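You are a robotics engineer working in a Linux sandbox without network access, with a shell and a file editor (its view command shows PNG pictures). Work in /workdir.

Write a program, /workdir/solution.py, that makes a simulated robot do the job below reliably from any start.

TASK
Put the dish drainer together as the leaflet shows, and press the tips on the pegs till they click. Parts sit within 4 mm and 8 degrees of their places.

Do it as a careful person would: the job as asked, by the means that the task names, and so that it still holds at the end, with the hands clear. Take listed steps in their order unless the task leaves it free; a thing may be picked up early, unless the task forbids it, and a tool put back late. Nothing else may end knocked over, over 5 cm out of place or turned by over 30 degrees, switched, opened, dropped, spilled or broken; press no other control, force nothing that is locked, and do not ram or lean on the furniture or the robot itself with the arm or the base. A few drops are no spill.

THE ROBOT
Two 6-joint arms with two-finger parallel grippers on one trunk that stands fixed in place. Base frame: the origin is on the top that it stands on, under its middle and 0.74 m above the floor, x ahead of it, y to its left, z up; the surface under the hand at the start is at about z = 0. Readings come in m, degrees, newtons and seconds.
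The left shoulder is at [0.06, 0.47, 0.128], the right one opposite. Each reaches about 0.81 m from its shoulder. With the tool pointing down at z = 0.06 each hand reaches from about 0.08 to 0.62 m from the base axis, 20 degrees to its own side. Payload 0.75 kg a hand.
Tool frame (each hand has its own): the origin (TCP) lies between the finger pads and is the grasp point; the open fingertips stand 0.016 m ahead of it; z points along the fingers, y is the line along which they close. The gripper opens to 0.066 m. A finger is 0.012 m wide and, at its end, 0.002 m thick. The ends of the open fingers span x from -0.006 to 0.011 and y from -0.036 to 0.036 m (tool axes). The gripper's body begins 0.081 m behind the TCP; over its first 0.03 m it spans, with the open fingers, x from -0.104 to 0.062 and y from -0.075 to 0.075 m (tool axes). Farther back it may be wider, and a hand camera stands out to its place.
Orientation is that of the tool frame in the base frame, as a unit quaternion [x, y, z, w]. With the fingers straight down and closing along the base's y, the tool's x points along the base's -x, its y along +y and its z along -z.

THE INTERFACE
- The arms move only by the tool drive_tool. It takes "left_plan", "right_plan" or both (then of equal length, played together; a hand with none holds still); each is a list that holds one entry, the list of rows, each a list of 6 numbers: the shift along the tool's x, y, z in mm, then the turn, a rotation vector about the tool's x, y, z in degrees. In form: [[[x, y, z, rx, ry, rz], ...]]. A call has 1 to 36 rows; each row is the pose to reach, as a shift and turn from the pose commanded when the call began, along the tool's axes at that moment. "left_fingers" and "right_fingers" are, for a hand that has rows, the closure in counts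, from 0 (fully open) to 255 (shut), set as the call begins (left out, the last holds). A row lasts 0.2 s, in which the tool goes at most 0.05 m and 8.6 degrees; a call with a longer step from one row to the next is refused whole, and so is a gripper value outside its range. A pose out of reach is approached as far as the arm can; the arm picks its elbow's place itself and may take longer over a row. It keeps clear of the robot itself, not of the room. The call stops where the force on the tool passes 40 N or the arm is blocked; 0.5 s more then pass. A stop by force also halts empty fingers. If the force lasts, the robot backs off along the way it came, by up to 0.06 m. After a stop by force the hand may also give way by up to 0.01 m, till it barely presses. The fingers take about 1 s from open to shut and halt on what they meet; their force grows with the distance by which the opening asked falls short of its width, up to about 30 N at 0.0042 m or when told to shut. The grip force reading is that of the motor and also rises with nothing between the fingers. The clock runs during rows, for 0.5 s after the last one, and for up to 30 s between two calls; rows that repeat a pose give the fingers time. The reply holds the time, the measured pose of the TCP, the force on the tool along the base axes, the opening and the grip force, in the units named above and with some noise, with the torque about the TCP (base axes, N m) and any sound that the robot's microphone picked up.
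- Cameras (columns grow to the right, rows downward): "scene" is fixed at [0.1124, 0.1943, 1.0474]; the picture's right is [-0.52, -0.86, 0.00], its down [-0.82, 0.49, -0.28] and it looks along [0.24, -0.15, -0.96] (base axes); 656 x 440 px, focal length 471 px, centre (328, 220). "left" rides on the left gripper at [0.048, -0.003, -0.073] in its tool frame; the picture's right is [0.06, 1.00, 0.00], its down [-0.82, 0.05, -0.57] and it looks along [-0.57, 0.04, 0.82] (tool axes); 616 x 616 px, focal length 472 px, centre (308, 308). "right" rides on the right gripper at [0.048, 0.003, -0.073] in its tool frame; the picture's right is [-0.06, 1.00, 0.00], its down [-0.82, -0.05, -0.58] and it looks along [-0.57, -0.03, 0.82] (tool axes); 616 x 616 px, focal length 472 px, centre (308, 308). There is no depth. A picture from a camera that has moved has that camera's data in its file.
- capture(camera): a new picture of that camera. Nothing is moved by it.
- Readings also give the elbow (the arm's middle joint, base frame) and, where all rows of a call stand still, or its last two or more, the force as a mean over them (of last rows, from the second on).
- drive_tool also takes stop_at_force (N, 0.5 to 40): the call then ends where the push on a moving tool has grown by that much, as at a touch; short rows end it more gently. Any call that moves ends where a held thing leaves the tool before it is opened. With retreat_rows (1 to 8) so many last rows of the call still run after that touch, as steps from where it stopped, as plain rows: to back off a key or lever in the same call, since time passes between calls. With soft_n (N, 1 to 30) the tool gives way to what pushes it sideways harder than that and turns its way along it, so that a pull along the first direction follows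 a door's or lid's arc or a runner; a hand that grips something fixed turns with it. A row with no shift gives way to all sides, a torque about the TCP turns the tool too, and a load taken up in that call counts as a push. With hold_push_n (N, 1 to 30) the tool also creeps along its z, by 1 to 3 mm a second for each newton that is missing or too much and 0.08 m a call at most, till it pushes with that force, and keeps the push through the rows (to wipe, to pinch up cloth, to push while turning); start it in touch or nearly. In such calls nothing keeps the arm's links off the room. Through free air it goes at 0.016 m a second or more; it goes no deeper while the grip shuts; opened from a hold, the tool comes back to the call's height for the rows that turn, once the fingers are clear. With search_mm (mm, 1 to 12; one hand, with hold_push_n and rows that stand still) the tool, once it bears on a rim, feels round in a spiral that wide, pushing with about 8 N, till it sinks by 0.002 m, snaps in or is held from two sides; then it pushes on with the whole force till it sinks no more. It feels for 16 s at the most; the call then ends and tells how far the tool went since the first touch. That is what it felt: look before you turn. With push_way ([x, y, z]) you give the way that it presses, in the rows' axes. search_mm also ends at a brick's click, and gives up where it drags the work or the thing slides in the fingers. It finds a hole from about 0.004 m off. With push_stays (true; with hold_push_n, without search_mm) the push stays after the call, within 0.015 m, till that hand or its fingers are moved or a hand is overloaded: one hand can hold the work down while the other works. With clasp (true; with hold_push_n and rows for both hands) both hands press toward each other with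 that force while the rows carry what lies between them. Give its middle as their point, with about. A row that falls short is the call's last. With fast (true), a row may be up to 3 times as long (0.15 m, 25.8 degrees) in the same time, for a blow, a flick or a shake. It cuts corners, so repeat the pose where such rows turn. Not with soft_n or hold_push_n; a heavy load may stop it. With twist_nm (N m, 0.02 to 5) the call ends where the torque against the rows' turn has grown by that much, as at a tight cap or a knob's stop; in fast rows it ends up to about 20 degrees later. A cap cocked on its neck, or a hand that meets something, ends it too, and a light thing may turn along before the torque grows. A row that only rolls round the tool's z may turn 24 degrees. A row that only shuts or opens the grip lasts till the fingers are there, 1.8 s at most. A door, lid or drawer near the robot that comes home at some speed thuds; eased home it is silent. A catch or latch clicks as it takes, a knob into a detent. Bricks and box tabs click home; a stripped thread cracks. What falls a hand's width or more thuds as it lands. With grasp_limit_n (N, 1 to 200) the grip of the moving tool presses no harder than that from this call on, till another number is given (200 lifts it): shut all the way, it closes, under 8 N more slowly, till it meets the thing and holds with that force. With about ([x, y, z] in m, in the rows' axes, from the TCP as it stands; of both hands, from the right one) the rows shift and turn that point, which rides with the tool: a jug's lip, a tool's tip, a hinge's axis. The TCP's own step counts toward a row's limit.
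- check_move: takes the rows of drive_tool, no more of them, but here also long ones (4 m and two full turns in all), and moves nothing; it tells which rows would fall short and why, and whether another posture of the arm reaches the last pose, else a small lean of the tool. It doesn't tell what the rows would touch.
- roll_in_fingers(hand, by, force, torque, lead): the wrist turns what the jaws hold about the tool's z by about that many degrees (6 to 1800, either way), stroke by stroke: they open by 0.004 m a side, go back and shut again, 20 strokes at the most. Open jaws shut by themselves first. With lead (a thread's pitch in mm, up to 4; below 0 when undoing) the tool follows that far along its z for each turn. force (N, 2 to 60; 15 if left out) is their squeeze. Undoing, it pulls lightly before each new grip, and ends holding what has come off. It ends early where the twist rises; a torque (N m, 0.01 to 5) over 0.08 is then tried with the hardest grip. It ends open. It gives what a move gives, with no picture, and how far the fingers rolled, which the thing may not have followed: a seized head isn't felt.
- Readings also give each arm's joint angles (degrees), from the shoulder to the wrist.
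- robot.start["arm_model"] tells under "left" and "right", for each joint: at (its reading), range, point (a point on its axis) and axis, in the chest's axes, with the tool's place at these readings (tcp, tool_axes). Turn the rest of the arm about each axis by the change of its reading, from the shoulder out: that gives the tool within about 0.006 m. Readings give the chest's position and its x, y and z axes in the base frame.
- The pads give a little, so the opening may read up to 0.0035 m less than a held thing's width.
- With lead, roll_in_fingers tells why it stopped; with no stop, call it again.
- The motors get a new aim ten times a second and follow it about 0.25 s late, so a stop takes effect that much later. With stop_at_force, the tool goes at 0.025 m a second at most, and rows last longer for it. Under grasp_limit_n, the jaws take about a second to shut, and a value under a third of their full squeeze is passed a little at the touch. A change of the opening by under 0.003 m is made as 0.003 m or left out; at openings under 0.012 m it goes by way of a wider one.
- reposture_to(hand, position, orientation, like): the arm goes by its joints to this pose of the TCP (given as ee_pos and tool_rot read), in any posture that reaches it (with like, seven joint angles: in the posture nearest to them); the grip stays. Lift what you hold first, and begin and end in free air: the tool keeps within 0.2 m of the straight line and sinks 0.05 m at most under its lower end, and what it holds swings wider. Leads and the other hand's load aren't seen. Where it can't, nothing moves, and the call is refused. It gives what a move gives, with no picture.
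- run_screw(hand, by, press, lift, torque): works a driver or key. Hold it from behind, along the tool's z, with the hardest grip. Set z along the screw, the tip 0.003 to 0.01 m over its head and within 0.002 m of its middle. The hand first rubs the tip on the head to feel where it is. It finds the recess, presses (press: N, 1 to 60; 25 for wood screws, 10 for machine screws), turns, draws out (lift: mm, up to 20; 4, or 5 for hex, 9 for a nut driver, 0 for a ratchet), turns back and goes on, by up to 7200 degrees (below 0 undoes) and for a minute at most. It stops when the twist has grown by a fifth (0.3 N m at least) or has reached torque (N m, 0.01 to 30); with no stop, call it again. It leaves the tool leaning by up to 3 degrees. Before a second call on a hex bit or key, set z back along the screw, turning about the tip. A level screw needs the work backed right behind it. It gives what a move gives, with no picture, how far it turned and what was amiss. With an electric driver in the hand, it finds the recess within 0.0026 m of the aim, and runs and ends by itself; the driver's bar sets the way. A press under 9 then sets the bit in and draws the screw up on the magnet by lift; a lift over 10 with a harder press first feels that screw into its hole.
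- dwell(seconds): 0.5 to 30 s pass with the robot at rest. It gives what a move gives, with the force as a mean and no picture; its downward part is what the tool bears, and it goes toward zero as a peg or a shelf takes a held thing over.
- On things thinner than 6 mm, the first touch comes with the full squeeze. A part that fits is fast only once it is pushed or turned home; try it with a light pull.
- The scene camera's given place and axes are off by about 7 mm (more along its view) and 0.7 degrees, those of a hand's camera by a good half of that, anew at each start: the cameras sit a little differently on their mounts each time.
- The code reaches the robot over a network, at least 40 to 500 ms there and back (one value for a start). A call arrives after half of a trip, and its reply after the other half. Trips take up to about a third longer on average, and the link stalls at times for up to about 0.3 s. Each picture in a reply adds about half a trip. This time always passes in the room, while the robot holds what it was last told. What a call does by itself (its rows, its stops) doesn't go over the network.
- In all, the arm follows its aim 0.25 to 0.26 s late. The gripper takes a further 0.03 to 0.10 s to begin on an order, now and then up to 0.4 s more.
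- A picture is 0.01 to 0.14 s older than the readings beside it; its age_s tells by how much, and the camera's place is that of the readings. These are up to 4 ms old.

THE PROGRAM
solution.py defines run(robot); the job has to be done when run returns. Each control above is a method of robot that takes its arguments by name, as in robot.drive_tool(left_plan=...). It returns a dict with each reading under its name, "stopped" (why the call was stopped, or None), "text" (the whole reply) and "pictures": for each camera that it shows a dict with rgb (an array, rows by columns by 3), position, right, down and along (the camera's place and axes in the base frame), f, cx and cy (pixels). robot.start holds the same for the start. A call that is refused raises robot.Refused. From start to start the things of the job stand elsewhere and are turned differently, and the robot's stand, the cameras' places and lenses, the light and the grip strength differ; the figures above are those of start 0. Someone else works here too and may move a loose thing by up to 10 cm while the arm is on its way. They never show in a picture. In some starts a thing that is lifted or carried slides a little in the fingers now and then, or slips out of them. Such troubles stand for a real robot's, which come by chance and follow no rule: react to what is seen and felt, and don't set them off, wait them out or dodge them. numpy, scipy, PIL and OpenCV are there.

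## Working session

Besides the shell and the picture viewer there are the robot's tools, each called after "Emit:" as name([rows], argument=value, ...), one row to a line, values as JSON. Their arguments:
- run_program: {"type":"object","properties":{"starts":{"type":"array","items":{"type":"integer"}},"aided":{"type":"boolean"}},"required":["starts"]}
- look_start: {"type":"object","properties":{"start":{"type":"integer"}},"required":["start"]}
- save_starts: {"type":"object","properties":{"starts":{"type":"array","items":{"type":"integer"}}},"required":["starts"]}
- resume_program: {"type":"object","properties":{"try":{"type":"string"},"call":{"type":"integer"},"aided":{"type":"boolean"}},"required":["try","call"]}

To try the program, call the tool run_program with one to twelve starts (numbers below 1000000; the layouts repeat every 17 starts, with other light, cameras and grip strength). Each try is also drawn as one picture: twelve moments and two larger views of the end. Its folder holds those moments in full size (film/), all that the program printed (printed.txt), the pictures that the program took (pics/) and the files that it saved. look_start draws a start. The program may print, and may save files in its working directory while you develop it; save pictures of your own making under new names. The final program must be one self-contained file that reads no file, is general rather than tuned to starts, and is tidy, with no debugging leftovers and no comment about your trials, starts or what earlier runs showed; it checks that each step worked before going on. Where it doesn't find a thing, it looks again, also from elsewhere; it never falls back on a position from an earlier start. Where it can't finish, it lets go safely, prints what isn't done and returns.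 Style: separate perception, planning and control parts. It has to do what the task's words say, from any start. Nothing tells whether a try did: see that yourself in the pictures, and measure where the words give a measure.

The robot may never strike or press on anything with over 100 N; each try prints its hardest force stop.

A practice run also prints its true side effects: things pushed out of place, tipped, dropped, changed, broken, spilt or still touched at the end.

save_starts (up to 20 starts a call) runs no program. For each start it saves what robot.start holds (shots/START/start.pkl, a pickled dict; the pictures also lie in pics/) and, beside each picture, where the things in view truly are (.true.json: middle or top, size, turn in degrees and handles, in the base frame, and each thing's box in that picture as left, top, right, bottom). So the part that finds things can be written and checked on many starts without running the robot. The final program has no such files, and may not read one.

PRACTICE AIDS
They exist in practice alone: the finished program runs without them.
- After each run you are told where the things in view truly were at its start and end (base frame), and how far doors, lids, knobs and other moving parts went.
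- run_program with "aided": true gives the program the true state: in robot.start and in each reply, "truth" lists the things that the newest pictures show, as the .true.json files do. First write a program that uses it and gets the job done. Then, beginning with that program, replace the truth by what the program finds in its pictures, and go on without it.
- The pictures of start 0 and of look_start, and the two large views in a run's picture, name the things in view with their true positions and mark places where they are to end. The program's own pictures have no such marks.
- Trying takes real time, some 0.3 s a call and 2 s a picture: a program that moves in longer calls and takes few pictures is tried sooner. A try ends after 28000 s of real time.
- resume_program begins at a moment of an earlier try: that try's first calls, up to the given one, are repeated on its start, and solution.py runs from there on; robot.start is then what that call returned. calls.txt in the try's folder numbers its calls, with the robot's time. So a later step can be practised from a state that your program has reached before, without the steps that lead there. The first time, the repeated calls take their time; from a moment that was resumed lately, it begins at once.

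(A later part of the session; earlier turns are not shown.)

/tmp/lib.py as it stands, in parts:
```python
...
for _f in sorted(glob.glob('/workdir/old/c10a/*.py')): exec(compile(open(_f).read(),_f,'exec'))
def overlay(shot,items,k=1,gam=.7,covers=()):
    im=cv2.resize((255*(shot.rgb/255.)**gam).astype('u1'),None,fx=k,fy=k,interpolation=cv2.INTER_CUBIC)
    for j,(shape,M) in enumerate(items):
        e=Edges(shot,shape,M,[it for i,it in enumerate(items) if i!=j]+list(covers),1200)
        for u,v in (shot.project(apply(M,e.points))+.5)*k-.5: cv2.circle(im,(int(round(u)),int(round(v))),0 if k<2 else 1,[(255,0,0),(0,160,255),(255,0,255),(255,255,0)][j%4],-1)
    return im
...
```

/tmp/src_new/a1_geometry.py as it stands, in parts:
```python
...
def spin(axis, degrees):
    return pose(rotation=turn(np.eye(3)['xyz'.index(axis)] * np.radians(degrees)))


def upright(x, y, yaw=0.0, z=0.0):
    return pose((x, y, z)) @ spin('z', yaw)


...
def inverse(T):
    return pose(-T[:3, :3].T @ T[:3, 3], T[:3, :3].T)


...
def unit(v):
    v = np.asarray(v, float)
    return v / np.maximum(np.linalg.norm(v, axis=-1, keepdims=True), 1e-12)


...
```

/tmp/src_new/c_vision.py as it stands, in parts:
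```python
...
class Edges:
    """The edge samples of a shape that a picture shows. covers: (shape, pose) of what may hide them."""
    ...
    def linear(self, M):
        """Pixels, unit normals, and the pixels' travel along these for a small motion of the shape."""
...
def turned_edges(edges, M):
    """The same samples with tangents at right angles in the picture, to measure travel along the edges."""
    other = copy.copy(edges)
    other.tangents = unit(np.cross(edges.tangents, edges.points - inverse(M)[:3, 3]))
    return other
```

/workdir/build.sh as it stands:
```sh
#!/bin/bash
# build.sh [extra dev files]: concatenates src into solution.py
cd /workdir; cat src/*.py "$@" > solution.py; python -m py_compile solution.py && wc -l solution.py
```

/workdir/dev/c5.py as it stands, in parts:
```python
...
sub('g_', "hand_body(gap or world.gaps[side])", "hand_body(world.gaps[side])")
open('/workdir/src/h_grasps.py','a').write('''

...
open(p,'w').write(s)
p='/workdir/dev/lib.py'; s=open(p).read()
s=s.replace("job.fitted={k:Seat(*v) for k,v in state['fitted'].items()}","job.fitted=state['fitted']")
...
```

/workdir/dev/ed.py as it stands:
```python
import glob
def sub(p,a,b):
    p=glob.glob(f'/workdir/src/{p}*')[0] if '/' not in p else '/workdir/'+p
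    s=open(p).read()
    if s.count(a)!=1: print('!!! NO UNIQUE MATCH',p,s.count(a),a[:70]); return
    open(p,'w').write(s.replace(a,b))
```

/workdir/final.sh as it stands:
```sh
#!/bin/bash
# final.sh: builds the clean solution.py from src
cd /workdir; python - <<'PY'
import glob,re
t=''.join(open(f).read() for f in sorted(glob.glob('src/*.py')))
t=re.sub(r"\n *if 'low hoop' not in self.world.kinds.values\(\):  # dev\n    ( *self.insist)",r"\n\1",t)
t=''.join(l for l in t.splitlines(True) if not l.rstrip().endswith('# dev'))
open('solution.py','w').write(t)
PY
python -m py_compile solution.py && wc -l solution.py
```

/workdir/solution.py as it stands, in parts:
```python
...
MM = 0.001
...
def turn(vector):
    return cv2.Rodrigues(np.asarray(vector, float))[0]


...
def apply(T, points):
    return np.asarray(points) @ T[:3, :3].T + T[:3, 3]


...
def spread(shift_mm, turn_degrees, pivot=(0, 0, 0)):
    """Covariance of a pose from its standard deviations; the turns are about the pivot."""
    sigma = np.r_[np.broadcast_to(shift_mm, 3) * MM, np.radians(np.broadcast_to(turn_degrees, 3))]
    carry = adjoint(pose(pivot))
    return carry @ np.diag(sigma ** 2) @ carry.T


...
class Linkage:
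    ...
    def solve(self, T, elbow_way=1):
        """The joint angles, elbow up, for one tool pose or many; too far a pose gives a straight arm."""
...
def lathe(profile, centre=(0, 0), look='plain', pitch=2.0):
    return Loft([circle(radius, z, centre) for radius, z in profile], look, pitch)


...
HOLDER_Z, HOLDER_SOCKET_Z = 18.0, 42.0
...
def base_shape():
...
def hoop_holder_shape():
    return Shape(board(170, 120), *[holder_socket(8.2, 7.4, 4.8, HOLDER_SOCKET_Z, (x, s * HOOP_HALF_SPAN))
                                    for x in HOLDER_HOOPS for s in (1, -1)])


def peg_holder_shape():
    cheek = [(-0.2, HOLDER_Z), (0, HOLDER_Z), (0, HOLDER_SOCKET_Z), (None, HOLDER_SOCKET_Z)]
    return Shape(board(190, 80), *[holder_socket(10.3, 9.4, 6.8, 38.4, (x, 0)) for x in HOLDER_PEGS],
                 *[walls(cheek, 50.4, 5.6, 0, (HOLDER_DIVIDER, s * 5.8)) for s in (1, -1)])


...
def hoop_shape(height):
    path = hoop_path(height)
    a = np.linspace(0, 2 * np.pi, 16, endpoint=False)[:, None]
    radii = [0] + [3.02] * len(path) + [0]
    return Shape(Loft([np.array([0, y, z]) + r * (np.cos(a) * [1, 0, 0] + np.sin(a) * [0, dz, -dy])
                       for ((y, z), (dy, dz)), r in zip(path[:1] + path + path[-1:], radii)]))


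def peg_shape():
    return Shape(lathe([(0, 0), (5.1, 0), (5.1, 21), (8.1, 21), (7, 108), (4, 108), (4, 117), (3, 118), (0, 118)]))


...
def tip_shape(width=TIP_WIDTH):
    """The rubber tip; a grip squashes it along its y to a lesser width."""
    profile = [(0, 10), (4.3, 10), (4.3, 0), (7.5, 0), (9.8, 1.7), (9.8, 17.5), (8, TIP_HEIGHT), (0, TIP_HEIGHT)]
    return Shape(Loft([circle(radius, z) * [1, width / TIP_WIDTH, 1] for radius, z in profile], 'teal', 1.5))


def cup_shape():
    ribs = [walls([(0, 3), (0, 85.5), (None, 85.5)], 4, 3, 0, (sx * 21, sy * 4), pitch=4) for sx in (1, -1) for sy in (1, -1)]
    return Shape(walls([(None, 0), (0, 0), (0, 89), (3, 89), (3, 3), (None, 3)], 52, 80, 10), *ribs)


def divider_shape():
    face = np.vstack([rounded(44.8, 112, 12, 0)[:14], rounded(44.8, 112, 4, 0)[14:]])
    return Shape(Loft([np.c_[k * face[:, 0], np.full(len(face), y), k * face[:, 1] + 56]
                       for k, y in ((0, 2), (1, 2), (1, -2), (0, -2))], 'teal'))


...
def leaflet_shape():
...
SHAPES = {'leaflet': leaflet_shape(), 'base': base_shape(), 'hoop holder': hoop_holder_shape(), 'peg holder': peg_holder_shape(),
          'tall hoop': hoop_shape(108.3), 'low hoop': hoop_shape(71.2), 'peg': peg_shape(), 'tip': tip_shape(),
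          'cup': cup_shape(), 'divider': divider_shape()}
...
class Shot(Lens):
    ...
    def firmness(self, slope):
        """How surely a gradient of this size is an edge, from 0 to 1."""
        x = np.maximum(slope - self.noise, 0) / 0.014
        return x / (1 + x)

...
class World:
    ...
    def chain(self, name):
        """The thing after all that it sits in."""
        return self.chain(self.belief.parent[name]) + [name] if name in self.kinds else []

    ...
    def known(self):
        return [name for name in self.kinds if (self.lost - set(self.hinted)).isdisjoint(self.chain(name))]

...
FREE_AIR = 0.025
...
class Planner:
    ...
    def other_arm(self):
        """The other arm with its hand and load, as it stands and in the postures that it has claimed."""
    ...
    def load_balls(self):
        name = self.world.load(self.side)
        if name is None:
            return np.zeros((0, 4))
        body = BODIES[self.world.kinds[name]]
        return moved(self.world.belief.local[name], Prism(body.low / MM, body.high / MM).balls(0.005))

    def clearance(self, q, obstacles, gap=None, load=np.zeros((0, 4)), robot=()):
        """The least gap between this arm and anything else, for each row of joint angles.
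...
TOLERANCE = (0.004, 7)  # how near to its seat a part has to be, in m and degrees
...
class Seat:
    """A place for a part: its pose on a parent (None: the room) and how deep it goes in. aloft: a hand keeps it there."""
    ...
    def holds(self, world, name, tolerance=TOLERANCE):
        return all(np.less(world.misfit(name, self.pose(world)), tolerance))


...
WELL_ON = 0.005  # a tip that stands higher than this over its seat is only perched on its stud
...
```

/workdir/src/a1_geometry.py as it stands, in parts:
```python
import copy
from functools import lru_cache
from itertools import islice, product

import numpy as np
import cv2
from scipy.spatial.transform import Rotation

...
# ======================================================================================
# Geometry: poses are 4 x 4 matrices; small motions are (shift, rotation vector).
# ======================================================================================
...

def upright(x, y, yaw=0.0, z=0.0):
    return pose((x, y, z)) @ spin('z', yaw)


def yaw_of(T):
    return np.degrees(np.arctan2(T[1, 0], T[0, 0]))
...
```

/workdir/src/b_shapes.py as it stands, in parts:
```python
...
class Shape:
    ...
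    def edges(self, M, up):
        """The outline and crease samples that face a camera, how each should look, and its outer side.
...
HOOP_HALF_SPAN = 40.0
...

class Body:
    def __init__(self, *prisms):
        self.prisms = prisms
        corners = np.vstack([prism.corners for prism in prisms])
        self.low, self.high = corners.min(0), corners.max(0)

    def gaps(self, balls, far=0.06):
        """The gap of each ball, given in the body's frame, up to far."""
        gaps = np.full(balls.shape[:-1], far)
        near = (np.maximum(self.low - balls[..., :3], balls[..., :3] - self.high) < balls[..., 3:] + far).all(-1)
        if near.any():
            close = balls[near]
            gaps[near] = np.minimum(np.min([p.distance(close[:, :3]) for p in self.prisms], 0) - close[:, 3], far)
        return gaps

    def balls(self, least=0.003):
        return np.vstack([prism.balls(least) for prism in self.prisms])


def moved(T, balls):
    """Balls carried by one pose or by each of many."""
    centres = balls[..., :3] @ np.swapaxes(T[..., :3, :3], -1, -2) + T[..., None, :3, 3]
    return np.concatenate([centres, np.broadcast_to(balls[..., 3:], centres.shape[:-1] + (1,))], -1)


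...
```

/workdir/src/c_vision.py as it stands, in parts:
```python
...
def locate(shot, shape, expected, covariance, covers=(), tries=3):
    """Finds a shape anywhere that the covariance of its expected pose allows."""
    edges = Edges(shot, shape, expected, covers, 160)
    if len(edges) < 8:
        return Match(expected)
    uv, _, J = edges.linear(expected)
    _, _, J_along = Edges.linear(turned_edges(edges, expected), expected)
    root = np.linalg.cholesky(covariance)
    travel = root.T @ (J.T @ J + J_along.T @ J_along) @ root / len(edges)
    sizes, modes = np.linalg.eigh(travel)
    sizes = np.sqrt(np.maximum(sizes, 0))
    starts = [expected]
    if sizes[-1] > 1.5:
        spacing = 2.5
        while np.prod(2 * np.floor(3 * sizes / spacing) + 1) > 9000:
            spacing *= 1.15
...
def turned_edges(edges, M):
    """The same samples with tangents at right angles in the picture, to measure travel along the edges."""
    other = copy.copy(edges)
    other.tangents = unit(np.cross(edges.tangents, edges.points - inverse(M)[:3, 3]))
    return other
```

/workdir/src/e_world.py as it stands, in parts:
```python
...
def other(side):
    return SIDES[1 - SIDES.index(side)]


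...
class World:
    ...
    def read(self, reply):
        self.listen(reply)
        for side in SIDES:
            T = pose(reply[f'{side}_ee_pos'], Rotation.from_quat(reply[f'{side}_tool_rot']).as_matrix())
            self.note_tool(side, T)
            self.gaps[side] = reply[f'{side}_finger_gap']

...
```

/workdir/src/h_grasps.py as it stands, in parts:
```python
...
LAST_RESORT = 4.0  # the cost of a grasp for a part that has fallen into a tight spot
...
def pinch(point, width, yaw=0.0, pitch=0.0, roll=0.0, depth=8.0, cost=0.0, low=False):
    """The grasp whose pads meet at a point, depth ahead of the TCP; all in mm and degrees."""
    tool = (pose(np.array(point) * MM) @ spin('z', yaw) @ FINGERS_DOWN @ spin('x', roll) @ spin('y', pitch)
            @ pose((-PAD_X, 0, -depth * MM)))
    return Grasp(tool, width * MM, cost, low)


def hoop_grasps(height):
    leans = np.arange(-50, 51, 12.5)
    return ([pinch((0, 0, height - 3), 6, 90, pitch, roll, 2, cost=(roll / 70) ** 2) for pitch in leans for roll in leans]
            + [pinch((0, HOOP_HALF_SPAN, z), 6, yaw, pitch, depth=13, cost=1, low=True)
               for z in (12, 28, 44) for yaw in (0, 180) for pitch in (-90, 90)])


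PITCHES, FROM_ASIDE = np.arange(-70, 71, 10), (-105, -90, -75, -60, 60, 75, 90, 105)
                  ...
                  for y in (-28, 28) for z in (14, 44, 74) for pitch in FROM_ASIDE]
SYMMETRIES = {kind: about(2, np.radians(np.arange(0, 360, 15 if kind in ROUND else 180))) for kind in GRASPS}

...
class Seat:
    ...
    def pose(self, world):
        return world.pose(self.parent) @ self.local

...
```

```bash
cd /workdir; sed -n 1,252p src/b_shapes.py
```

```text
# ======================================================================================
# Shapes: the parts as lofted surfaces (sizes in mm), with their edges and what they hide.
# ======================================================================================

# How a surface differs from what lies behind it: a direction in RGB for faces that look up,
# one for walls, and the weight of a plain step in brightness of either sign.
GREY = np.ones(3) / 3
TEAL_HUE = np.array([-0.9, 0.5, 0.4])
WOOD_HUE = np.array([0.7, 0.0, -0.7])
LOOKS = {
    'plain': (0 * GREY, 0 * GREY, 1.0),
    'dark': (-0.8 * GREY, -0.8 * GREY, 0.2),
    'boss': (0.7 * GREY, -0.7 * GREY, 0.3),
    'teal': (TEAL_HUE, TEAL_HUE, 0.1),
    'wood': (WOOD_HUE, WOOD_HUE, 0.5),
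}


def circle(radius, z, centre=(0, 0), n=28):
    a = np.linspace(0, 2 * np.pi, n, endpoint=False)
    return np.c_[centre[0] + radius * np.cos(a), centre[1] + radius * np.sin(a), np.full(n, z)]


def rounded(length, width, radius, z, centre=(0, 0), n=7):
    corners = []
    for k, (sx, sy) in enumerate(((1, 1), (-1, 1), (-1, -1), (1, -1))):
        a = (k + (np.linspace(0, 1, n) if n > 1 else np.array([0.5]))) * np.pi / 2
        corners.append(np.c_[centre[0] + sx * (length / 2 - radius) + radius * np.cos(a),
                             centre[1] + sy * (width / 2 - radius) + radius * np.sin(a), np.full(n, z)])
    return np.vstack(corners)


class Loft:
    """A surface through closed rings that run anticlockwise about the way from one ring to the next."""

    def __init__(self, rings, look='plain', pitch=2.0):
        V = np.array(rings, float) * MM
        W = np.roll(V, -1, 1)
        quads = np.stack([V[:-1], W[:-1], W[1:], V[1:]], 2)
        normals = unit(np.cross(quads[:, :, 2] - quads[:, :, 0], quads[:, :, 3] - quads[:, :, 1]))
        self.vertices, self.quads, self.normals = V.reshape(-1, 3), quads.reshape(-1, 4, 3), normals.reshape(-1, 3)
        start = np.vstack([V[1:-1].reshape(-1, 3), V[:-1].reshape(-1, 3)])
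        way = np.vstack([W[1:-1].reshape(-1, 3), V[1:].reshape(-1, 3)]) - start
        left = np.vstack([normals[1:].reshape(-1, 3), np.roll(normals, 1, 1).reshape(-1, 3)])
        right = np.vstack([normals[:-1].reshape(-1, 3), self.normals])
        length = np.linalg.norm(way, axis=1)
        count = np.where(length > 1e-4, np.maximum(1, np.round(length / (pitch * MM))), 0).astype(int)
        i = np.repeat(np.arange(len(way)), count)
        share = (np.arange(len(i)) - np.repeat(np.cumsum(count) - count, count) + 0.5) / count[i]
        self.points, self.tangents = start[i] + share[:, None] * way[i], unit(way[i])
        self.left, self.right, self.span = left[i], right[i], length[i] / count[i]
        self.sharp = (self.left * self.right).sum(1) < np.cos(np.radians(25))
        self.convex = (np.cross(self.left, self.right) * self.tangents).sum(1) > 0
        self.top_hue, self.wall_hue, self.unsigned = (np.repeat([v], len(i), 0) for v in LOOKS[look])

    def hides(self, M, Q):
        """Which of the points Q lie behind this surface, posed by M; all in a camera's frame."""
        V = apply(M, self.vertices)
        near = np.full(len(Q), V[:, 2].max() > 0.005)
        if V[:, 2].min() > 0.005:
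            rays, bounds = Q[:, :2] / Q[:, 2:], V[:, :2] / V[:, 2:]
            near &= ((rays >= bounds.min(0)) & (rays <= bounds.max(0))).all(1)
        if near.any():
            C, n = apply(M, self.quads), self.normals @ M[:3, :3].T
            depth = (C[:, 0] * n).sum(1)
            C, n, depth = C[depth < -1e-9], n[depth < -1e-9], depth[depth < -1e-9]
            q = Q[near] - 1.2 * MM * unit(Q[near])
            hit = q @ n.T < depth
            for k in range(4):
                hit &= q @ np.cross(C[:, k], C[:, (k + 1) % 4]).T <= 1e-15
            near[near] = hit.any(1)
        return near


class Shape:
    def __init__(self, *lofts):
        self.lofts = lofts
        for name in 'vertices points tangents left right span sharp convex top_hue wall_hue unsigned'.split():
            setattr(self, name, np.concatenate([getattr(loft, name) for loft in lofts]))
        self.middle, self.tint = (self.vertices.min(0) + self.vertices.max(0)) / 2, lofts[0].top_hue[0]
        self.reach = np.linalg.norm(self.vertices - self.middle, axis=1).max()

    def hides(self, M, Q):
        hidden = np.zeros(len(Q), bool)
        for loft in self.lofts:
            hidden |= loft.hides(M, Q)
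        return hidden

    def edges(self, M, up):
        """The outline and crease samples that face a camera, how each should look, and its outer side.

        M takes the shape into the camera's frame; up is given in that frame."""
        ray = unit(inverse(M)[:3, 3] - self.points)
        a, b = (ray * self.left).sum(1), (ray * self.right).sum(1)
        outline = (a * b < 0) & self.convex
        i = np.flatnonzero(outline | (self.sharp & (a > 0.06) & (b > 0.06)))
        up = M[:3, :3].T @ up
        lit_left, lit_right, left_shows = self.left[i] @ up, self.right[i] @ up, a[i] > 0
        on_top = np.where(left_shows, lit_left, lit_right) > 0.5
        outward = np.where(left_shows, 1, -1) * outline[i]
        hue = np.where(on_top[:, None], self.top_hue[i], self.wall_hue[i]) * -outward[:, None]
        shading = np.sign(lit_right - lit_left) * (np.abs(lit_right - lit_left) > 0.25)
        hue = np.where(outline[i, None], hue, 0.65 * shading[:, None] * GREY)
        return i, hue, np.where(outline[i], self.unsigned[i], 1 - 0.65 * np.abs(shading)), outward


def lathe(profile, centre=(0, 0), look='plain', pitch=2.0):
    return Loft([circle(radius, z, centre) for radius, z in profile], look, pitch)


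def walls(profile, length, width, radius, centre=(0, 0), look='plain', pitch=2.0):
    """A rounded rectangle drawn through (inset, z) steps; an inset of None closes the face."""
    n = 7 if radius else 1
    return Loft([rounded(0, 0, 0, z, centre, n) if inset is None else
                 rounded(length - 2 * inset, width - 2 * inset, max(radius - inset, 0) if radius else 0, z, centre, n)
                 for inset, z in profile], look, pitch)


HOOP_SOCKETS = [-125.0, -92.0, -59.0, -26.0]
HOOP_HALF_SPAN = 40.0
PEG_SOCKETS = [(30.0, 50.0), (30.0, -50.0), (110.0, -55.0)]
CUP_FRAME = (105.0, 38.0)
FLOOR_Z, SOCKET_Z, FRAME_Z = 14.0, 34.0, 28.0
HOLDER_Z, HOLDER_SOCKET_Z = 18.0, 42.0
HOLDER_HOOPS = [-60.0, -20.0, 20.0, 60.0]
HOLDER_PEGS = [-75.0, -30.0, 15.0]
HOLDER_DIVIDER = 64.0
TIP_WIDTH, TIP_HEIGHT = 19.6, 21.8


def base_shape():
    rim = [(None, 0), (0.9, 0), (0, 3), (0, 21.3), (1, 22), (4.1, 22), (5, FLOOR_Z), (None, FLOOR_Z)]

    def socket(outer, mouth, bore, centre):
        return lathe([(outer + 0.2, FLOOR_Z), (outer, FLOOR_Z), (outer, SOCKET_Z), (mouth, SOCKET_Z),
                      (bore, SOCKET_Z - 1.6), (bore, FLOOR_Z)], centre, 'boss')
    frame = [(-0.2, FLOOR_Z), (0, FLOOR_Z), (0, FRAME_Z), (2, FRAME_Z), (3.8, FRAME_Z - 2.2), (3.8, FLOOR_Z)]
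    return Shape(walls(rim, 310, 200, 20, look='dark', pitch=4),
                 *[socket(7.65, 5.0, 3.43, (x, s * HOOP_HALF_SPAN)) for x in HOOP_SOCKETS for s in (1, -1)],
                 *[socket(9.55, 6.92, 5.35, centre) for centre in PEG_SOCKETS],
                 walls(frame, 61.2, 89.2, 14.6, CUP_FRAME, 'boss'))


def board(length, width):
    return walls([(None, 0), (0, 0), (0, HOLDER_Z), (None, HOLDER_Z)], length, width, 0, look='wood', pitch=3)


def holder_socket(foot, top, mouth, z, centre):
    return lathe([(foot + 0.2, HOLDER_Z), (foot, HOLDER_Z), (top, z), (mouth, z), (mouth - 1, z - 1.6), (mouth - 1, HOLDER_Z)],
                 centre)


def hoop_holder_shape():
    return Shape(board(170, 120), *[holder_socket(8.2, 7.4, 4.8, HOLDER_SOCKET_Z, (x, s * HOOP_HALF_SPAN))
                                    for x in HOLDER_HOOPS for s in (1, -1)])


def peg_holder_shape():
    cheek = [(-0.2, HOLDER_Z), (0, HOLDER_Z), (0, HOLDER_SOCKET_Z), (None, HOLDER_SOCKET_Z)]
    return Shape(board(190, 80), *[holder_socket(10.3, 9.4, 6.8, 38.4, (x, 0)) for x in HOLDER_PEGS],
                 *[walls(cheek, 50.4, 5.6, 0, (HOLDER_DIVIDER, s * 5.8)) for s in (1, -1)])


def hoop_path(height, radius=3.0, bend=18.7):
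    """The wire's middle line as (y, z) with its direction."""
    path = [((HOOP_HALF_SPAN, 0.0), (0, 1))]
    for middle, first in ((HOOP_HALF_SPAN - bend, 0), (bend - HOOP_HALF_SPAN, 90)):
        for a in np.radians(first + np.linspace(0, 90, 8)):
            path.append(((middle + bend * np.cos(a), height - radius - bend + bend * np.sin(a)),
                         (-np.sin(a), np.cos(a))))
    return path + [((-HOOP_HALF_SPAN, 0.0), (0, -1))]


def hoop_shape(height):
    path = hoop_path(height)
    a = np.linspace(0, 2 * np.pi, 16, endpoint=False)[:, None]
    radii = [0] + [3.02] * len(path) + [0]
    return Shape(Loft([np.array([0, y, z]) + r * (np.cos(a) * [1, 0, 0] + np.sin(a) * [0, dz, -dy])
                       for ((y, z), (dy, dz)), r in zip(path[:1] + path + path[-1:], radii)]))


def peg_shape():
    return Shape(lathe([(0, 0), (5.1, 0), (5.1, 21), (8.1, 21), (7, 108), (4, 108), (4, 117), (3, 118), (0, 118)]))


@lru_cache
def tip_shape(width=TIP_WIDTH):
    """The rubber tip; a grip squashes it along its y to a lesser width."""
    profile = [(0, 10), (4.3, 10), (4.3, 0), (7.5, 0), (9.8, 1.7), (9.8, 17.5), (8, TIP_HEIGHT), (0, TIP_HEIGHT)]
    return Shape(Loft([circle(radius, z) * [1, width / TIP_WIDTH, 1] for radius, z in profile], 'teal', 1.5))


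def cup_shape():
    ribs = [walls([(0, 3), (0, 85.5), (None, 85.5)], 4, 3, 0, (sx * 21, sy * 4), pitch=4) for sx in (1, -1) for sy in (1, -1)]
    return Shape(walls([(None, 0), (0, 0), (0, 89), (3, 89), (3, 3), (None, 3)], 52, 80, 10), *ribs)


def divider_shape():
    face = np.vstack([rounded(44.8, 112, 12, 0)[:14], rounded(44.8, 112, 4, 0)[14:]])
    return Shape(Loft([np.c_[k * face[:, 0], np.full(len(face), y), k * face[:, 1] + 56]
                       for k, y in ((0, 2), (1, 2), (1, -2), (0, -2))], 'teal'))


LEAFLET_FACE = pose((0, -95 * MM, 7 * MM)) @ spin('x', 60)


def leaflet_shape():
    def plate(length, width, centre, low, high):
        steps = [(None, low), (0, low), (0, high), (None, high)]
        rings = [rounded(*((0, 0) if inset is None else (length, width)), 0, z, centre, 1) for inset, z in steps]
        return Loft([apply(LEAFLET_FACE, ring * MM) / MM for ring in rings], pitch=8)
    return Shape(plate(420, 297, (0, 148.5), -4, 0),
                 *[plate(133, 86, (134.2 * i, 50.8 + 87.3 * j), 0, 0.2) for i in (-1, 0, 1) for j in range(3)])


SHAPES = {'leaflet': leaflet_shape(), 'base': base_shape(), 'hoop holder': hoop_holder_shape(), 'peg holder': peg_holder_shape(),
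          'tall hoop': hoop_shape(108.3), 'low hoop': hoop_shape(71.2), 'peg': peg_shape(), 'tip': tip_shape(),
          'cup': cup_shape(), 'divider': divider_shape()}



# ======================================================================================
# Bodies: the same things and the robot as prisms and balls, for distances.
# ======================================================================================

class Prism:
    """A box between two corners (mm) whose upright edges may be rounded."""

    def __init__(self, low, high, radius=0.0, frame=np.eye(4)):
        low, high = np.array(low) * MM, np.array(high) * MM
        self.frame, self.half, self.radius = frame @ pose((low + high) / 2), (high - low) / 2, radius * MM
        self.corners = apply(self.frame, self.half * (2 * np.indices((2, 2, 2)).reshape(3, -1).T - 1))

    def distance(self, points):
        d = np.abs((points - self.frame[:3, 3]) @ self.frame[:3, :3]) - self.half + [self.radius, self.radius, 0]

        def joined(a, b):
            return np.hypot(np.maximum(a, 0), np.maximum(b, 0)) + np.minimum(np.maximum(a, b), 0)
        return joined(joined(d[:, 0], d[:, 1]) - self.radius, d[:, 2])

    def balls(self, least=0.003):
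        """Balls (x, y, z, radius) that about fill the box."""
        r = max(self.half.min(), least)
        ticks = [np.linspace(r - h, h - r, int(np.ceil(1.4 * (h - r) / r)) + 1) if h > r else [0.0] for h in self.half]
        centres = apply(self.frame, np.stack(np.meshgrid(*ticks), -1).reshape(-1, 3))
        return np.c_[centres, np.full(len(centres), r * (1.0 if self.radius else 1.2))]

    def loft(self):
        (x, y, z), ends = self.half / MM, ((0, -1), (2, -1), (2, 1), (0, 1))
        return Loft([apply(self.frame, rounded(k * x, k * y, 0, s * z, n=1) * MM) / MM for k, s in ends], pitch=50)
```

```bash
cd /workdir/dev; PYTHONPATH=. python - <<'EOF'
from ed import sub
p='/workdir/src/h_grasps.py'; s=open(p).read()
i=s.index('def hoop_grasps'); j=s.index('SYMMETRIES = {')
s=s[:i]+'''PITCHES, FROM_ASIDE = range(-70, 71, 10), (-105, -90, -75, -60, 60, 75, 90, 105)


def hoop_grasps(height):
    leans, leg = np.arange(-50, 51, 12.5), (0, HOOP_HALF_SPAN)
    return ([pinch((0, 0, height - 3), 6, 90, pitch, roll, 2, (roll / 70) ** 2) for pitch in leans for roll in leans]
            + [pinch((*leg, z), 6, yaw, pitch, depth=13, cost=1, low=True)
               for z in (12, 28, 44) for yaw in (0, 180) for pitch in (-90, 90)]
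            + [pinch((*leg, z), 6, yaw, pitch, depth=13, cost=LAST_RESORT, low=z < height - 25)
               for z in range(5, height - 18, 15) for yaw in (0, 180) for pitch in FROM_ASIDE]
            + [pinch((0, y, height - 3), 6, 90, 0, roll, 13, LAST_RESORT) for y in (-16, 0, 16) for roll in (-90, 90)])


def grasps_along(width, yaw, depth):
    """Grasps from the side, all along a peg or the divider."""
    return [pinch((0, 0, z), width, yaw, pitch, depth=depth, cost=LAST_RESORT, low=z < 70)
            for z in range(8, 105, 16) for pitch in range(-135, 136, 15) if abs(pitch) > 30]


def peg_grasps():
    return ([pinch((0, 0, 92), 15, 0, pitch, depth=9) for pitch in PITCHES]
            + [pinch((0, 0, z), 16, 0, pitch, depth=10, cost=1, low=True) for z in (28, 40, 52) for pitch in FROM_ASIDE]
            + grasps_along(16, 0, 10))


def tip_grasps():
    return ([pinch((0, 0, 12), 20, 0, pitch, depth=9) for pitch in PITCHES]
            + [pinch((0, 0, 11), 20, 0, pitch, depth=10, cost=1) for pitch in (-135, -120, -90, 90, 120, 135)]
            + [pinch((0, 0, 11), 20, 0, pitch, depth=10, cost=LAST_RESORT) for pitch in range(-180, 180, 15)]
            + [pinch((0, 0, 11), 22, 0, 0, roll, 10, LAST_RESORT) for roll in (-90, 90)])


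def cup_grasps():
    return ([pinch((0, 0, 74), 52, 90, pitch) for pitch in PITCHES]
            + [pinch((0, 38.5, 80), 3, yaw, pitch, cost=1.5) for pitch in PITCHES for yaw in (0, 180)]
            + [pinch((0, y, 14), 52, 90, pitch, cost=1) for y in (-26, 26) for pitch in (-135, 135)]
            + [pinch((0, y, z), 52, 90, pitch, cost=LAST_RESORT)
               for y in (-28, 28) for z in (14, 44, 74) for pitch in FROM_ASIDE])


def divider_grasps():
    return ([pinch((0, 0, 101), 4, 0, pitch) for pitch in PITCHES]
            + [pinch((0, 0, 97), 44.5, 90, pitch, depth=10, cost=1.5) for pitch in PITCHES]
            + [pinch((0, 0, z), 44.5, 90, pitch, depth=depth, cost=depth / 10, low=True)
               for z in (25, 38, 50) for pitch in FROM_ASIDE for depth in (8, 14)]
            + grasps_along(44.5, 90, 14))


GRASPS = {'tall hoop': hoop_grasps(108), 'low hoop': hoop_grasps(71), 'cup': cup_grasps(),
          'divider': divider_grasps(), 'peg': peg_grasps(), 'tip': tip_grasps()}
'''+s[j:]
open(p,'w').write(s)
sub('a1','''def upright(x, y, yaw=0.0, z=0.0):
    return pose((x, y, z)) @ spin('z', yaw)


''','')
sub('dev/lib.py','def overlay(','''def upright(x, y, yaw=0.0, z=0.0): return pose((x, y, z)) @ spin('z', yaw)
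def overlay(''')
sub('a1','''import copy
from functools import lru_cache
from itertools import islice, product

import numpy as np
import cv2
''','''"""Puts the dish drainer together in the leaflet's order: tall hoops, low hoops, cup, divider, pegs and tips.

Models:      poses, the arms' kinematics, and the shapes of the parts and of the robot.
Perception:  fits the shapes' edges to pictures. One filter holds where all things are and how far the arms'
             readings and the cameras' mounts are off.
Planning:    grasps, regrasps, routes through free air and places to look from. It moves nothing.
Control:     drives the arms, feels the parts into their seats and presses the tips till they click.
The job:     takes the steps in turn, checks each one, and recovers from parts that slip, fall or are moved.

Lengths are in m, except that shapes and grasps are drawn in mm.
"""
import copy
from functools import lru_cache
from itertools import islice, product

import cv2
import numpy as np
''')
sub('a1',"# Geometry: poses are 4 x 4 matrices; small motions are (shift, rotation vector).","# Models 1: geometry and kinematics. Poses are 4 x 4 matrices; small motions are (shift, rotation vector).")
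sub('b_',"# Shapes: the parts as lofted","# Models 2: the parts as lofted")
sub('b_',"\n\n\n\n# ======================================================================================\n# Bodies: the same","\n\n\n# ======================================================================================\n# Models 3: the same")
sub('b_',"class Shape:\n",'class Shape:\n    """How a thing looks: the lofts that it is made of, with samples along their edges."""\n\n')
sub('b_',"class Body:\n",'class Body:\n    """The room that a thing takes up, as prisms."""\n\n')
sub('c_',"""    uv, _, J = edges.linear(expected)
    _, _, J_along = Edges.linear(turned_edges(edges, expected), expected)
""","""    J, J_along = edges.linear(expected)[2], turned_edges(edges, expected).linear(expected)[2]
""")
sub('c_',"""    other = copy.copy(edges)
    other.tangents = unit(np.cross(edges.tangents, edges.points - inverse(M)[:3, 3]))
    return other""","""    turned = copy.copy(edges)
    turned.tangents = unit(np.cross(edges.tangents, edges.points - inverse(M)[:3, 3]))
    return turned""")
EOF
cd ..; grep -v "# dev$" -n src/*.py | awk -F: '{l=$0; sub(/^[^:]*:[^:]*:/,"",l); if (length(l)>120) print $1":"$2": "l}' | sed 's#src/##' 
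```

```text
a2_linkage.py:70:         return np.min([np.degrees(angle) - least for angle, least in ((ends, 2), (q[..., 2], 16), (q[..., 4], 12), (ahead, 11))], 0)
b_shapes.py:153:     return lathe([(foot + 0.2, HOLDER_Z), (foot, HOLDER_Z), (top, z), (mouth, z), (mouth - 1, z - 1.6), (mouth - 1, HOLDER_Z)],
b_shapes.py:198:     ribs = [walls([(0, 3), (0, 85.5), (None, 85.5)], 4, 3, 0, (sx * 21, sy * 4), pitch=4) for sx in (1, -1) for sy in (1, -1)]
b_shapes.py:220: SHAPES = {'leaflet': leaflet_shape(), 'base': base_shape(), 'hoop holder': hoop_holder_shape(), 'peg holder': peg_holder_shape(),
c_vision.py:76:             field = np.dstack([gain * (xx - yy), gain * 2 * xy, step / size * self.firmness(size / self.level[..., None])])
c_vision.py:78:             field = (cv2.GaussianBlur(field, (0, 0), blur) - cv2.blur(field, (int(3 * blur) * 2 + 1,) * 2)) * max(1.6, blur)
e_world.py:40:     hinted: those of them that have a place to be confirmed, each with how much better it fits so than the other way round.
e_world.py:69:             self.add(f'hoop {k + 1}', 'tall hoop', 'hoop holder', pose((x * MM, 0, HOLDER_Z * MM)), spread(0.4, (0.3, 1.2, 0.3)))
e_world.py:76:         self.clicks += any('heard' in line and ('snap' in line or 'click' in line) for line in reply['text'].split('\n'))
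e_world.py:117:         return [name for name in self.known() if without not in self.chain(name) and not self.holder(self.chain(name)[0])]
f_search.py:136:         if any(kind == wrong and np.linalg.norm(apply(T, SHAPES[kind].middle) - place) < 0.02 for wrong, place in ruled_out):
g_planner.py:11: ROUTE_MARGINS = ((FREE_AIR, 0.15), (0.02, 0.05), (0.012, 0.02))  # the gap to keep, and how fast it grows from a way's ends
g_planner.py:12: PARKING = np.radians([(waist, *fold, 0) for fold in ((-100, 85, 0, 90), (-133, 120, 0, 62)) for waist in (0, -15, 25, 50)])
g_planner.py:99:                 (self.clearance(q[k::4], obstacles, None, load, robot) > needed[k::4]).all() for k in range(min(4, len(q))))
g_planner.py:152:             free = np.r_[free, batch[self.clearance(batch, obstacles, None, self.load_balls(), robot) > FREE_AIR + 0.005]]
h_grasps.py:89:     """A place for a part: its pose on a parent (None: the room) and how deep it goes in. aloft: a hand keeps it there."""
h_grasps.py:200:     return (Seat(None, pose(random.uniform((0.25, -0.15, 0.2), (0.45, 0.15, 0.28)), turn([*random.normal(0, 0.4, 2), 0]))
j_scout.py:63:         in_the_way = arm.planner.clearance(q, [], robot=arm.planner.other_arm()).min() < arm.planner.clearance(q, []).min()
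k_handle.py:36:         return self.has_clicked or self.seat.holds(self.world, self.name, (WELL_ON + MM, 10) if self.snaps else TOLERANCE)
k_handle.py:77:         world.haunts[name] = world.haunts.get(name, [(origin.parent, origin.local)])[:1] + [(self.seat.parent, self.seat.local)]
l_job.py:25:     errand: the latest transfer of the part under way. fumbles: the setbacks that it has met with in its present grasp."""
```

```bash
cd /workdir/dev; PYTHONPATH=. python - <<'EOF'
from ed import sub
sub('a2',"""        return np.min([np.degrees(angle) - least for angle, least in ((ends, 2), (q[..., 2], 16), (q[..., 4], 12), (ahead, 11))], 0)""",
"""        margins = ((ends, 2), (q[..., 2], 16), (q[..., 4], 12), (ahead, 11))
        return np.min([np.degrees(angle) - least for angle, least in margins], 0)""")
sub('b_',"""    return lathe([(foot + 0.2, HOLDER_Z), (foot, HOLDER_Z), (top, z), (mouth, z), (mouth - 1, z - 1.6), (mouth - 1, HOLDER_Z)],
                 centre)""","""    return lathe([(foot + 0.2, HOLDER_Z), (foot, HOLDER_Z), (top, z), (mouth, z), (mouth - 1, z - 1.6),
                  (mouth - 1, HOLDER_Z)], centre)""")
sub('b_',"(sx * 21, sy * 4), pitch=4) for sx","(sx * 21, sy * 4), pitch=4)\n            for sx")
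sub('b_',"""SHAPES = {'leaflet': leaflet_shape(), 'base': base_shape(), 'hoop holder': hoop_holder_shape(), 'peg holder': peg_holder_shape(),
          'tall hoop': hoop_shape(108.3), 'low hoop': hoop_shape(71.2), 'peg': peg_shape(), 'tip': tip_shape(),
          'cup': cup_shape(), 'divider': divider_shape()}""","""SHAPES = {'leaflet': leaflet_shape(), 'hoop holder': hoop_holder_shape(), 'peg holder': peg_holder_shape(),
          'base': base_shape(), 'tall hoop': hoop_shape(108.3), 'low hoop': hoop_shape(71.2),
          'cup': cup_shape(), 'divider': divider_shape(), 'peg': peg_shape(), 'tip': tip_shape()}""")
sub('c_',"""            field = np.dstack([gain * (xx - yy), gain * 2 * xy, step / size * self.firmness(size / self.level[..., None])])
            field = (field * (self.blocked == 0)[..., None]).astype(np.float32)
            field = (cv2.GaussianBlur(field, (0, 0), blur) - cv2.blur(field, (int(3 * blur) * 2 + 1,) * 2)) * max(1.6, blur)
""","""            tinted = step / size * self.firmness(size / self.level[..., None])
            field = np.dstack([gain * (xx - yy), gain * 2 * xy, tinted])
            field = (field * (self.blocked == 0)[..., None]).astype(np.float32)
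            surround = cv2.blur(field, (int(3 * blur) * 2 + 1,) * 2)
            field = (cv2.GaussianBlur(field, (0, 0), blur) - surround) * max(1.6, blur)
""")
sub('e_',"    hinted: those of them that have a place to be confirmed, each with how much better it fits so than the other way round.","    hinted: those of them that have a place to be confirmed, each with how much better it fits so than reversed.")
sub('e_',"pose((x * MM, 0, HOLDER_Z * MM)), spread(0.4, (0.3, 1.2, 0.3)))","pose((x * MM, 0, HOLDER_Z * MM)),\n                     spread(0.4, (0.3, 1.2, 0.3)))")
sub('e_',"""        self.clicks += any('heard' in line and ('snap' in line or 'click' in line) for line in reply['text'].split('\\n'))""",
"""        sounds = [line for line in reply['text'].splitlines() if 'heard' in line]
        self.clicks += any('snap' in sound or 'click' in sound for sound in sounds)""")
sub('e_',"return [name for name in self.known() if without not in self.chain(name) and not","return [name for name in self.known()\n                if without not in self.chain(name) and not")
sub('f_',"""        if any(kind == wrong and np.linalg.norm(apply(T, SHAPES[kind].middle) - place) < 0.02 for wrong, place in ruled_out):""",
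"""        middle = apply(T, SHAPES[kind].middle)
        if any(kind == wrong and np.linalg.norm(middle - place) < 0.02 for wrong, place in ruled_out):""")
sub('g_',"""ROUTE_MARGINS = ((FREE_AIR, 0.15), (0.02, 0.05), (0.012, 0.02))  # the gap to keep, and how fast it grows from a way's ends
PARKING = np.radians([(waist, *fold, 0) for fold in ((-100, 85, 0, 90), (-133, 120, 0, 62)) for waist in (0, -15, 25, 50)])""",
"""# The gap for a route to keep, and how fast that grows from the route's ends; the wider ones are tried first.
ROUTE_MARGINS = ((FREE_AIR, 0.15), (0.02, 0.05), (0.012, 0.02))
PARKING = np.radians([(waist, *fold, 0) for fold in ((-100, 85, 0, 90), (-133, 120, 0, 62))
                      for waist in (0, -15, 25, 50)])""")
sub('g_',"> needed[k::4]).all() for k in range","> needed[k::4]).all()\n                for k in range")
sub('g_',"""            batch = q[k:k + 80]
            free = np.r_[free, batch[self.clearance(batch, obstacles, None, self.load_balls(), robot) > FREE_AIR + 0.005]]""",
"""            gaps = self.clearance(q[k:k + 80], obstacles, None, self.load_balls(), robot)
            free = np.r_[free, q[k:k + 80][gaps > FREE_AIR + 0.005]]""")
sub('h_','"""A place for a part: its pose on a parent (None: the room) and how deep it goes in. aloft: a hand keeps it there."""','"""A place for a part: its pose on a parent (None: the room) and how deep it goes in. aloft: it stays in hand."""')
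sub('h_',"""    return (Seat(None, pose(random.uniform((0.25, -0.15, 0.2), (0.45, 0.15, 0.28)), turn([*random.normal(0, 0.4, 2), 0]))
""","""    return (Seat(None, pose(random.uniform(*HANDOVER_SPACE), turn([*random.normal(0, 0.4, 2), 0]))
""")
sub('h_',"STOPOVER_AREA = np.array([[0.12, -0.3], [0.54, 0.3]])\n","STOPOVER_AREA = np.array([[0.12, -0.3], [0.54, 0.3]])\nHANDOVER_SPACE = np.array([[0.25, -0.15, 0.2], [0.45, 0.15, 0.28]])\n")
sub('j_',"""        arm = self.arms[side]
        q = arm.linkage.solve(np.array(tools))
        in_the_way = arm.planner.clearance(q, [], robot=arm.planner.other_arm()).min() < arm.planner.clearance(q, []).min()""",
"""        planner = self.arms[side].planner
        q = planner.linkage.solve(np.array(tools))
        in_the_way = planner.clearance(q, [], robot=planner.other_arm()).min() < planner.clearance(q, []).min()""")
sub('k_',"""        return self.has_clicked or self.seat.holds(self.world, self.name, (WELL_ON + MM, 10) if self.snaps else TOLERANCE)""",
"""        tolerance = (WELL_ON + MM, 10) if self.snaps else TOLERANCE
        return self.has_clicked or self.seat.holds(self.world, self.name, tolerance)""")
sub('k_',"""        world.haunts[name] = world.haunts.get(name, [(origin.parent, origin.local)])[:1] + [(self.seat.parent, self.seat.local)]
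""","""        first = world.haunts.get(name, [(origin.parent, origin.local)])[:1]
        world.haunts[name] = first + [(self.seat.parent, self.seat.local)]
""")
sub('l_',"fumbles: the setbacks that it has met with in its present grasp.","fumbles: its setbacks in its present grasp.")
sub('e_','class World:\n    """kinds:','class World:\n    """All things with their places, as far as these are known.\n\n    kinds:')
sub('e_',"with all that sits in them.\n\n    hinted","with all that sits in them.\n    hinted")
sub('g_','''    """mishaps: the postures''','''    """Finds free postures and routes for one arm.

    mishaps: the postures''')
sub('i_','''    """aim: the commanded''','''    """Drives one arm and its fingers.

    aim: the commanded''')
sub('l_','''    """fitted: for each part that is in, the number of its step.

''','''    """The whole assembly.

    fitted: for each part that is in, the number of its step.
''')
EOF
cd ..; ./final.sh; python dev/unused.py; awk 'length>120' solution.py | wc -l; grep -n "^# [A-Z].* [0-9]:\|^# The job" solution.py | cut -c1-130; ./build.sh dev/harness.py; cp -r src old/c10b
```

```text
2669 solution.py
unused globals []
undefined set()
long []
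0
38:# Models 1: geometry and kinematics. Poses are 4 x 4 matrices; small motions are (shift, rotation vector).
199:# Models 2: the parts as lofted surfaces (sizes in mm), with their edges and what they hide.
422:# Models 3: the same things and the robot as prisms and balls, for distances.
547:# Perception 1: matching a shape's edges to one picture.
790:# Perception 2: one Kalman filter over the arms' errors, the cameras and all things.
890:# Perception 3: the world as far as it is known, kept up from readings and pictures.
1198:# Perception 4: searching a picture for things whose place isn't known.
1343:# Planning 1: room for the arm, routes through free air and places to look from.
1530:# Planning 2: how to hold a part so that it can be taken where it is and put where it belongs.
1781:# Control 1: one arm. Postures are true joint angles; offsets, sag and friction are made up for here.
1941:# Control 2: the two arms together, and looking for things with them.
2212:# Control 3: taking a part, and fitting it into its seat.
2545:# The job: the leaflet's steps in their order, each checked before the next.
2790 solution.py
```

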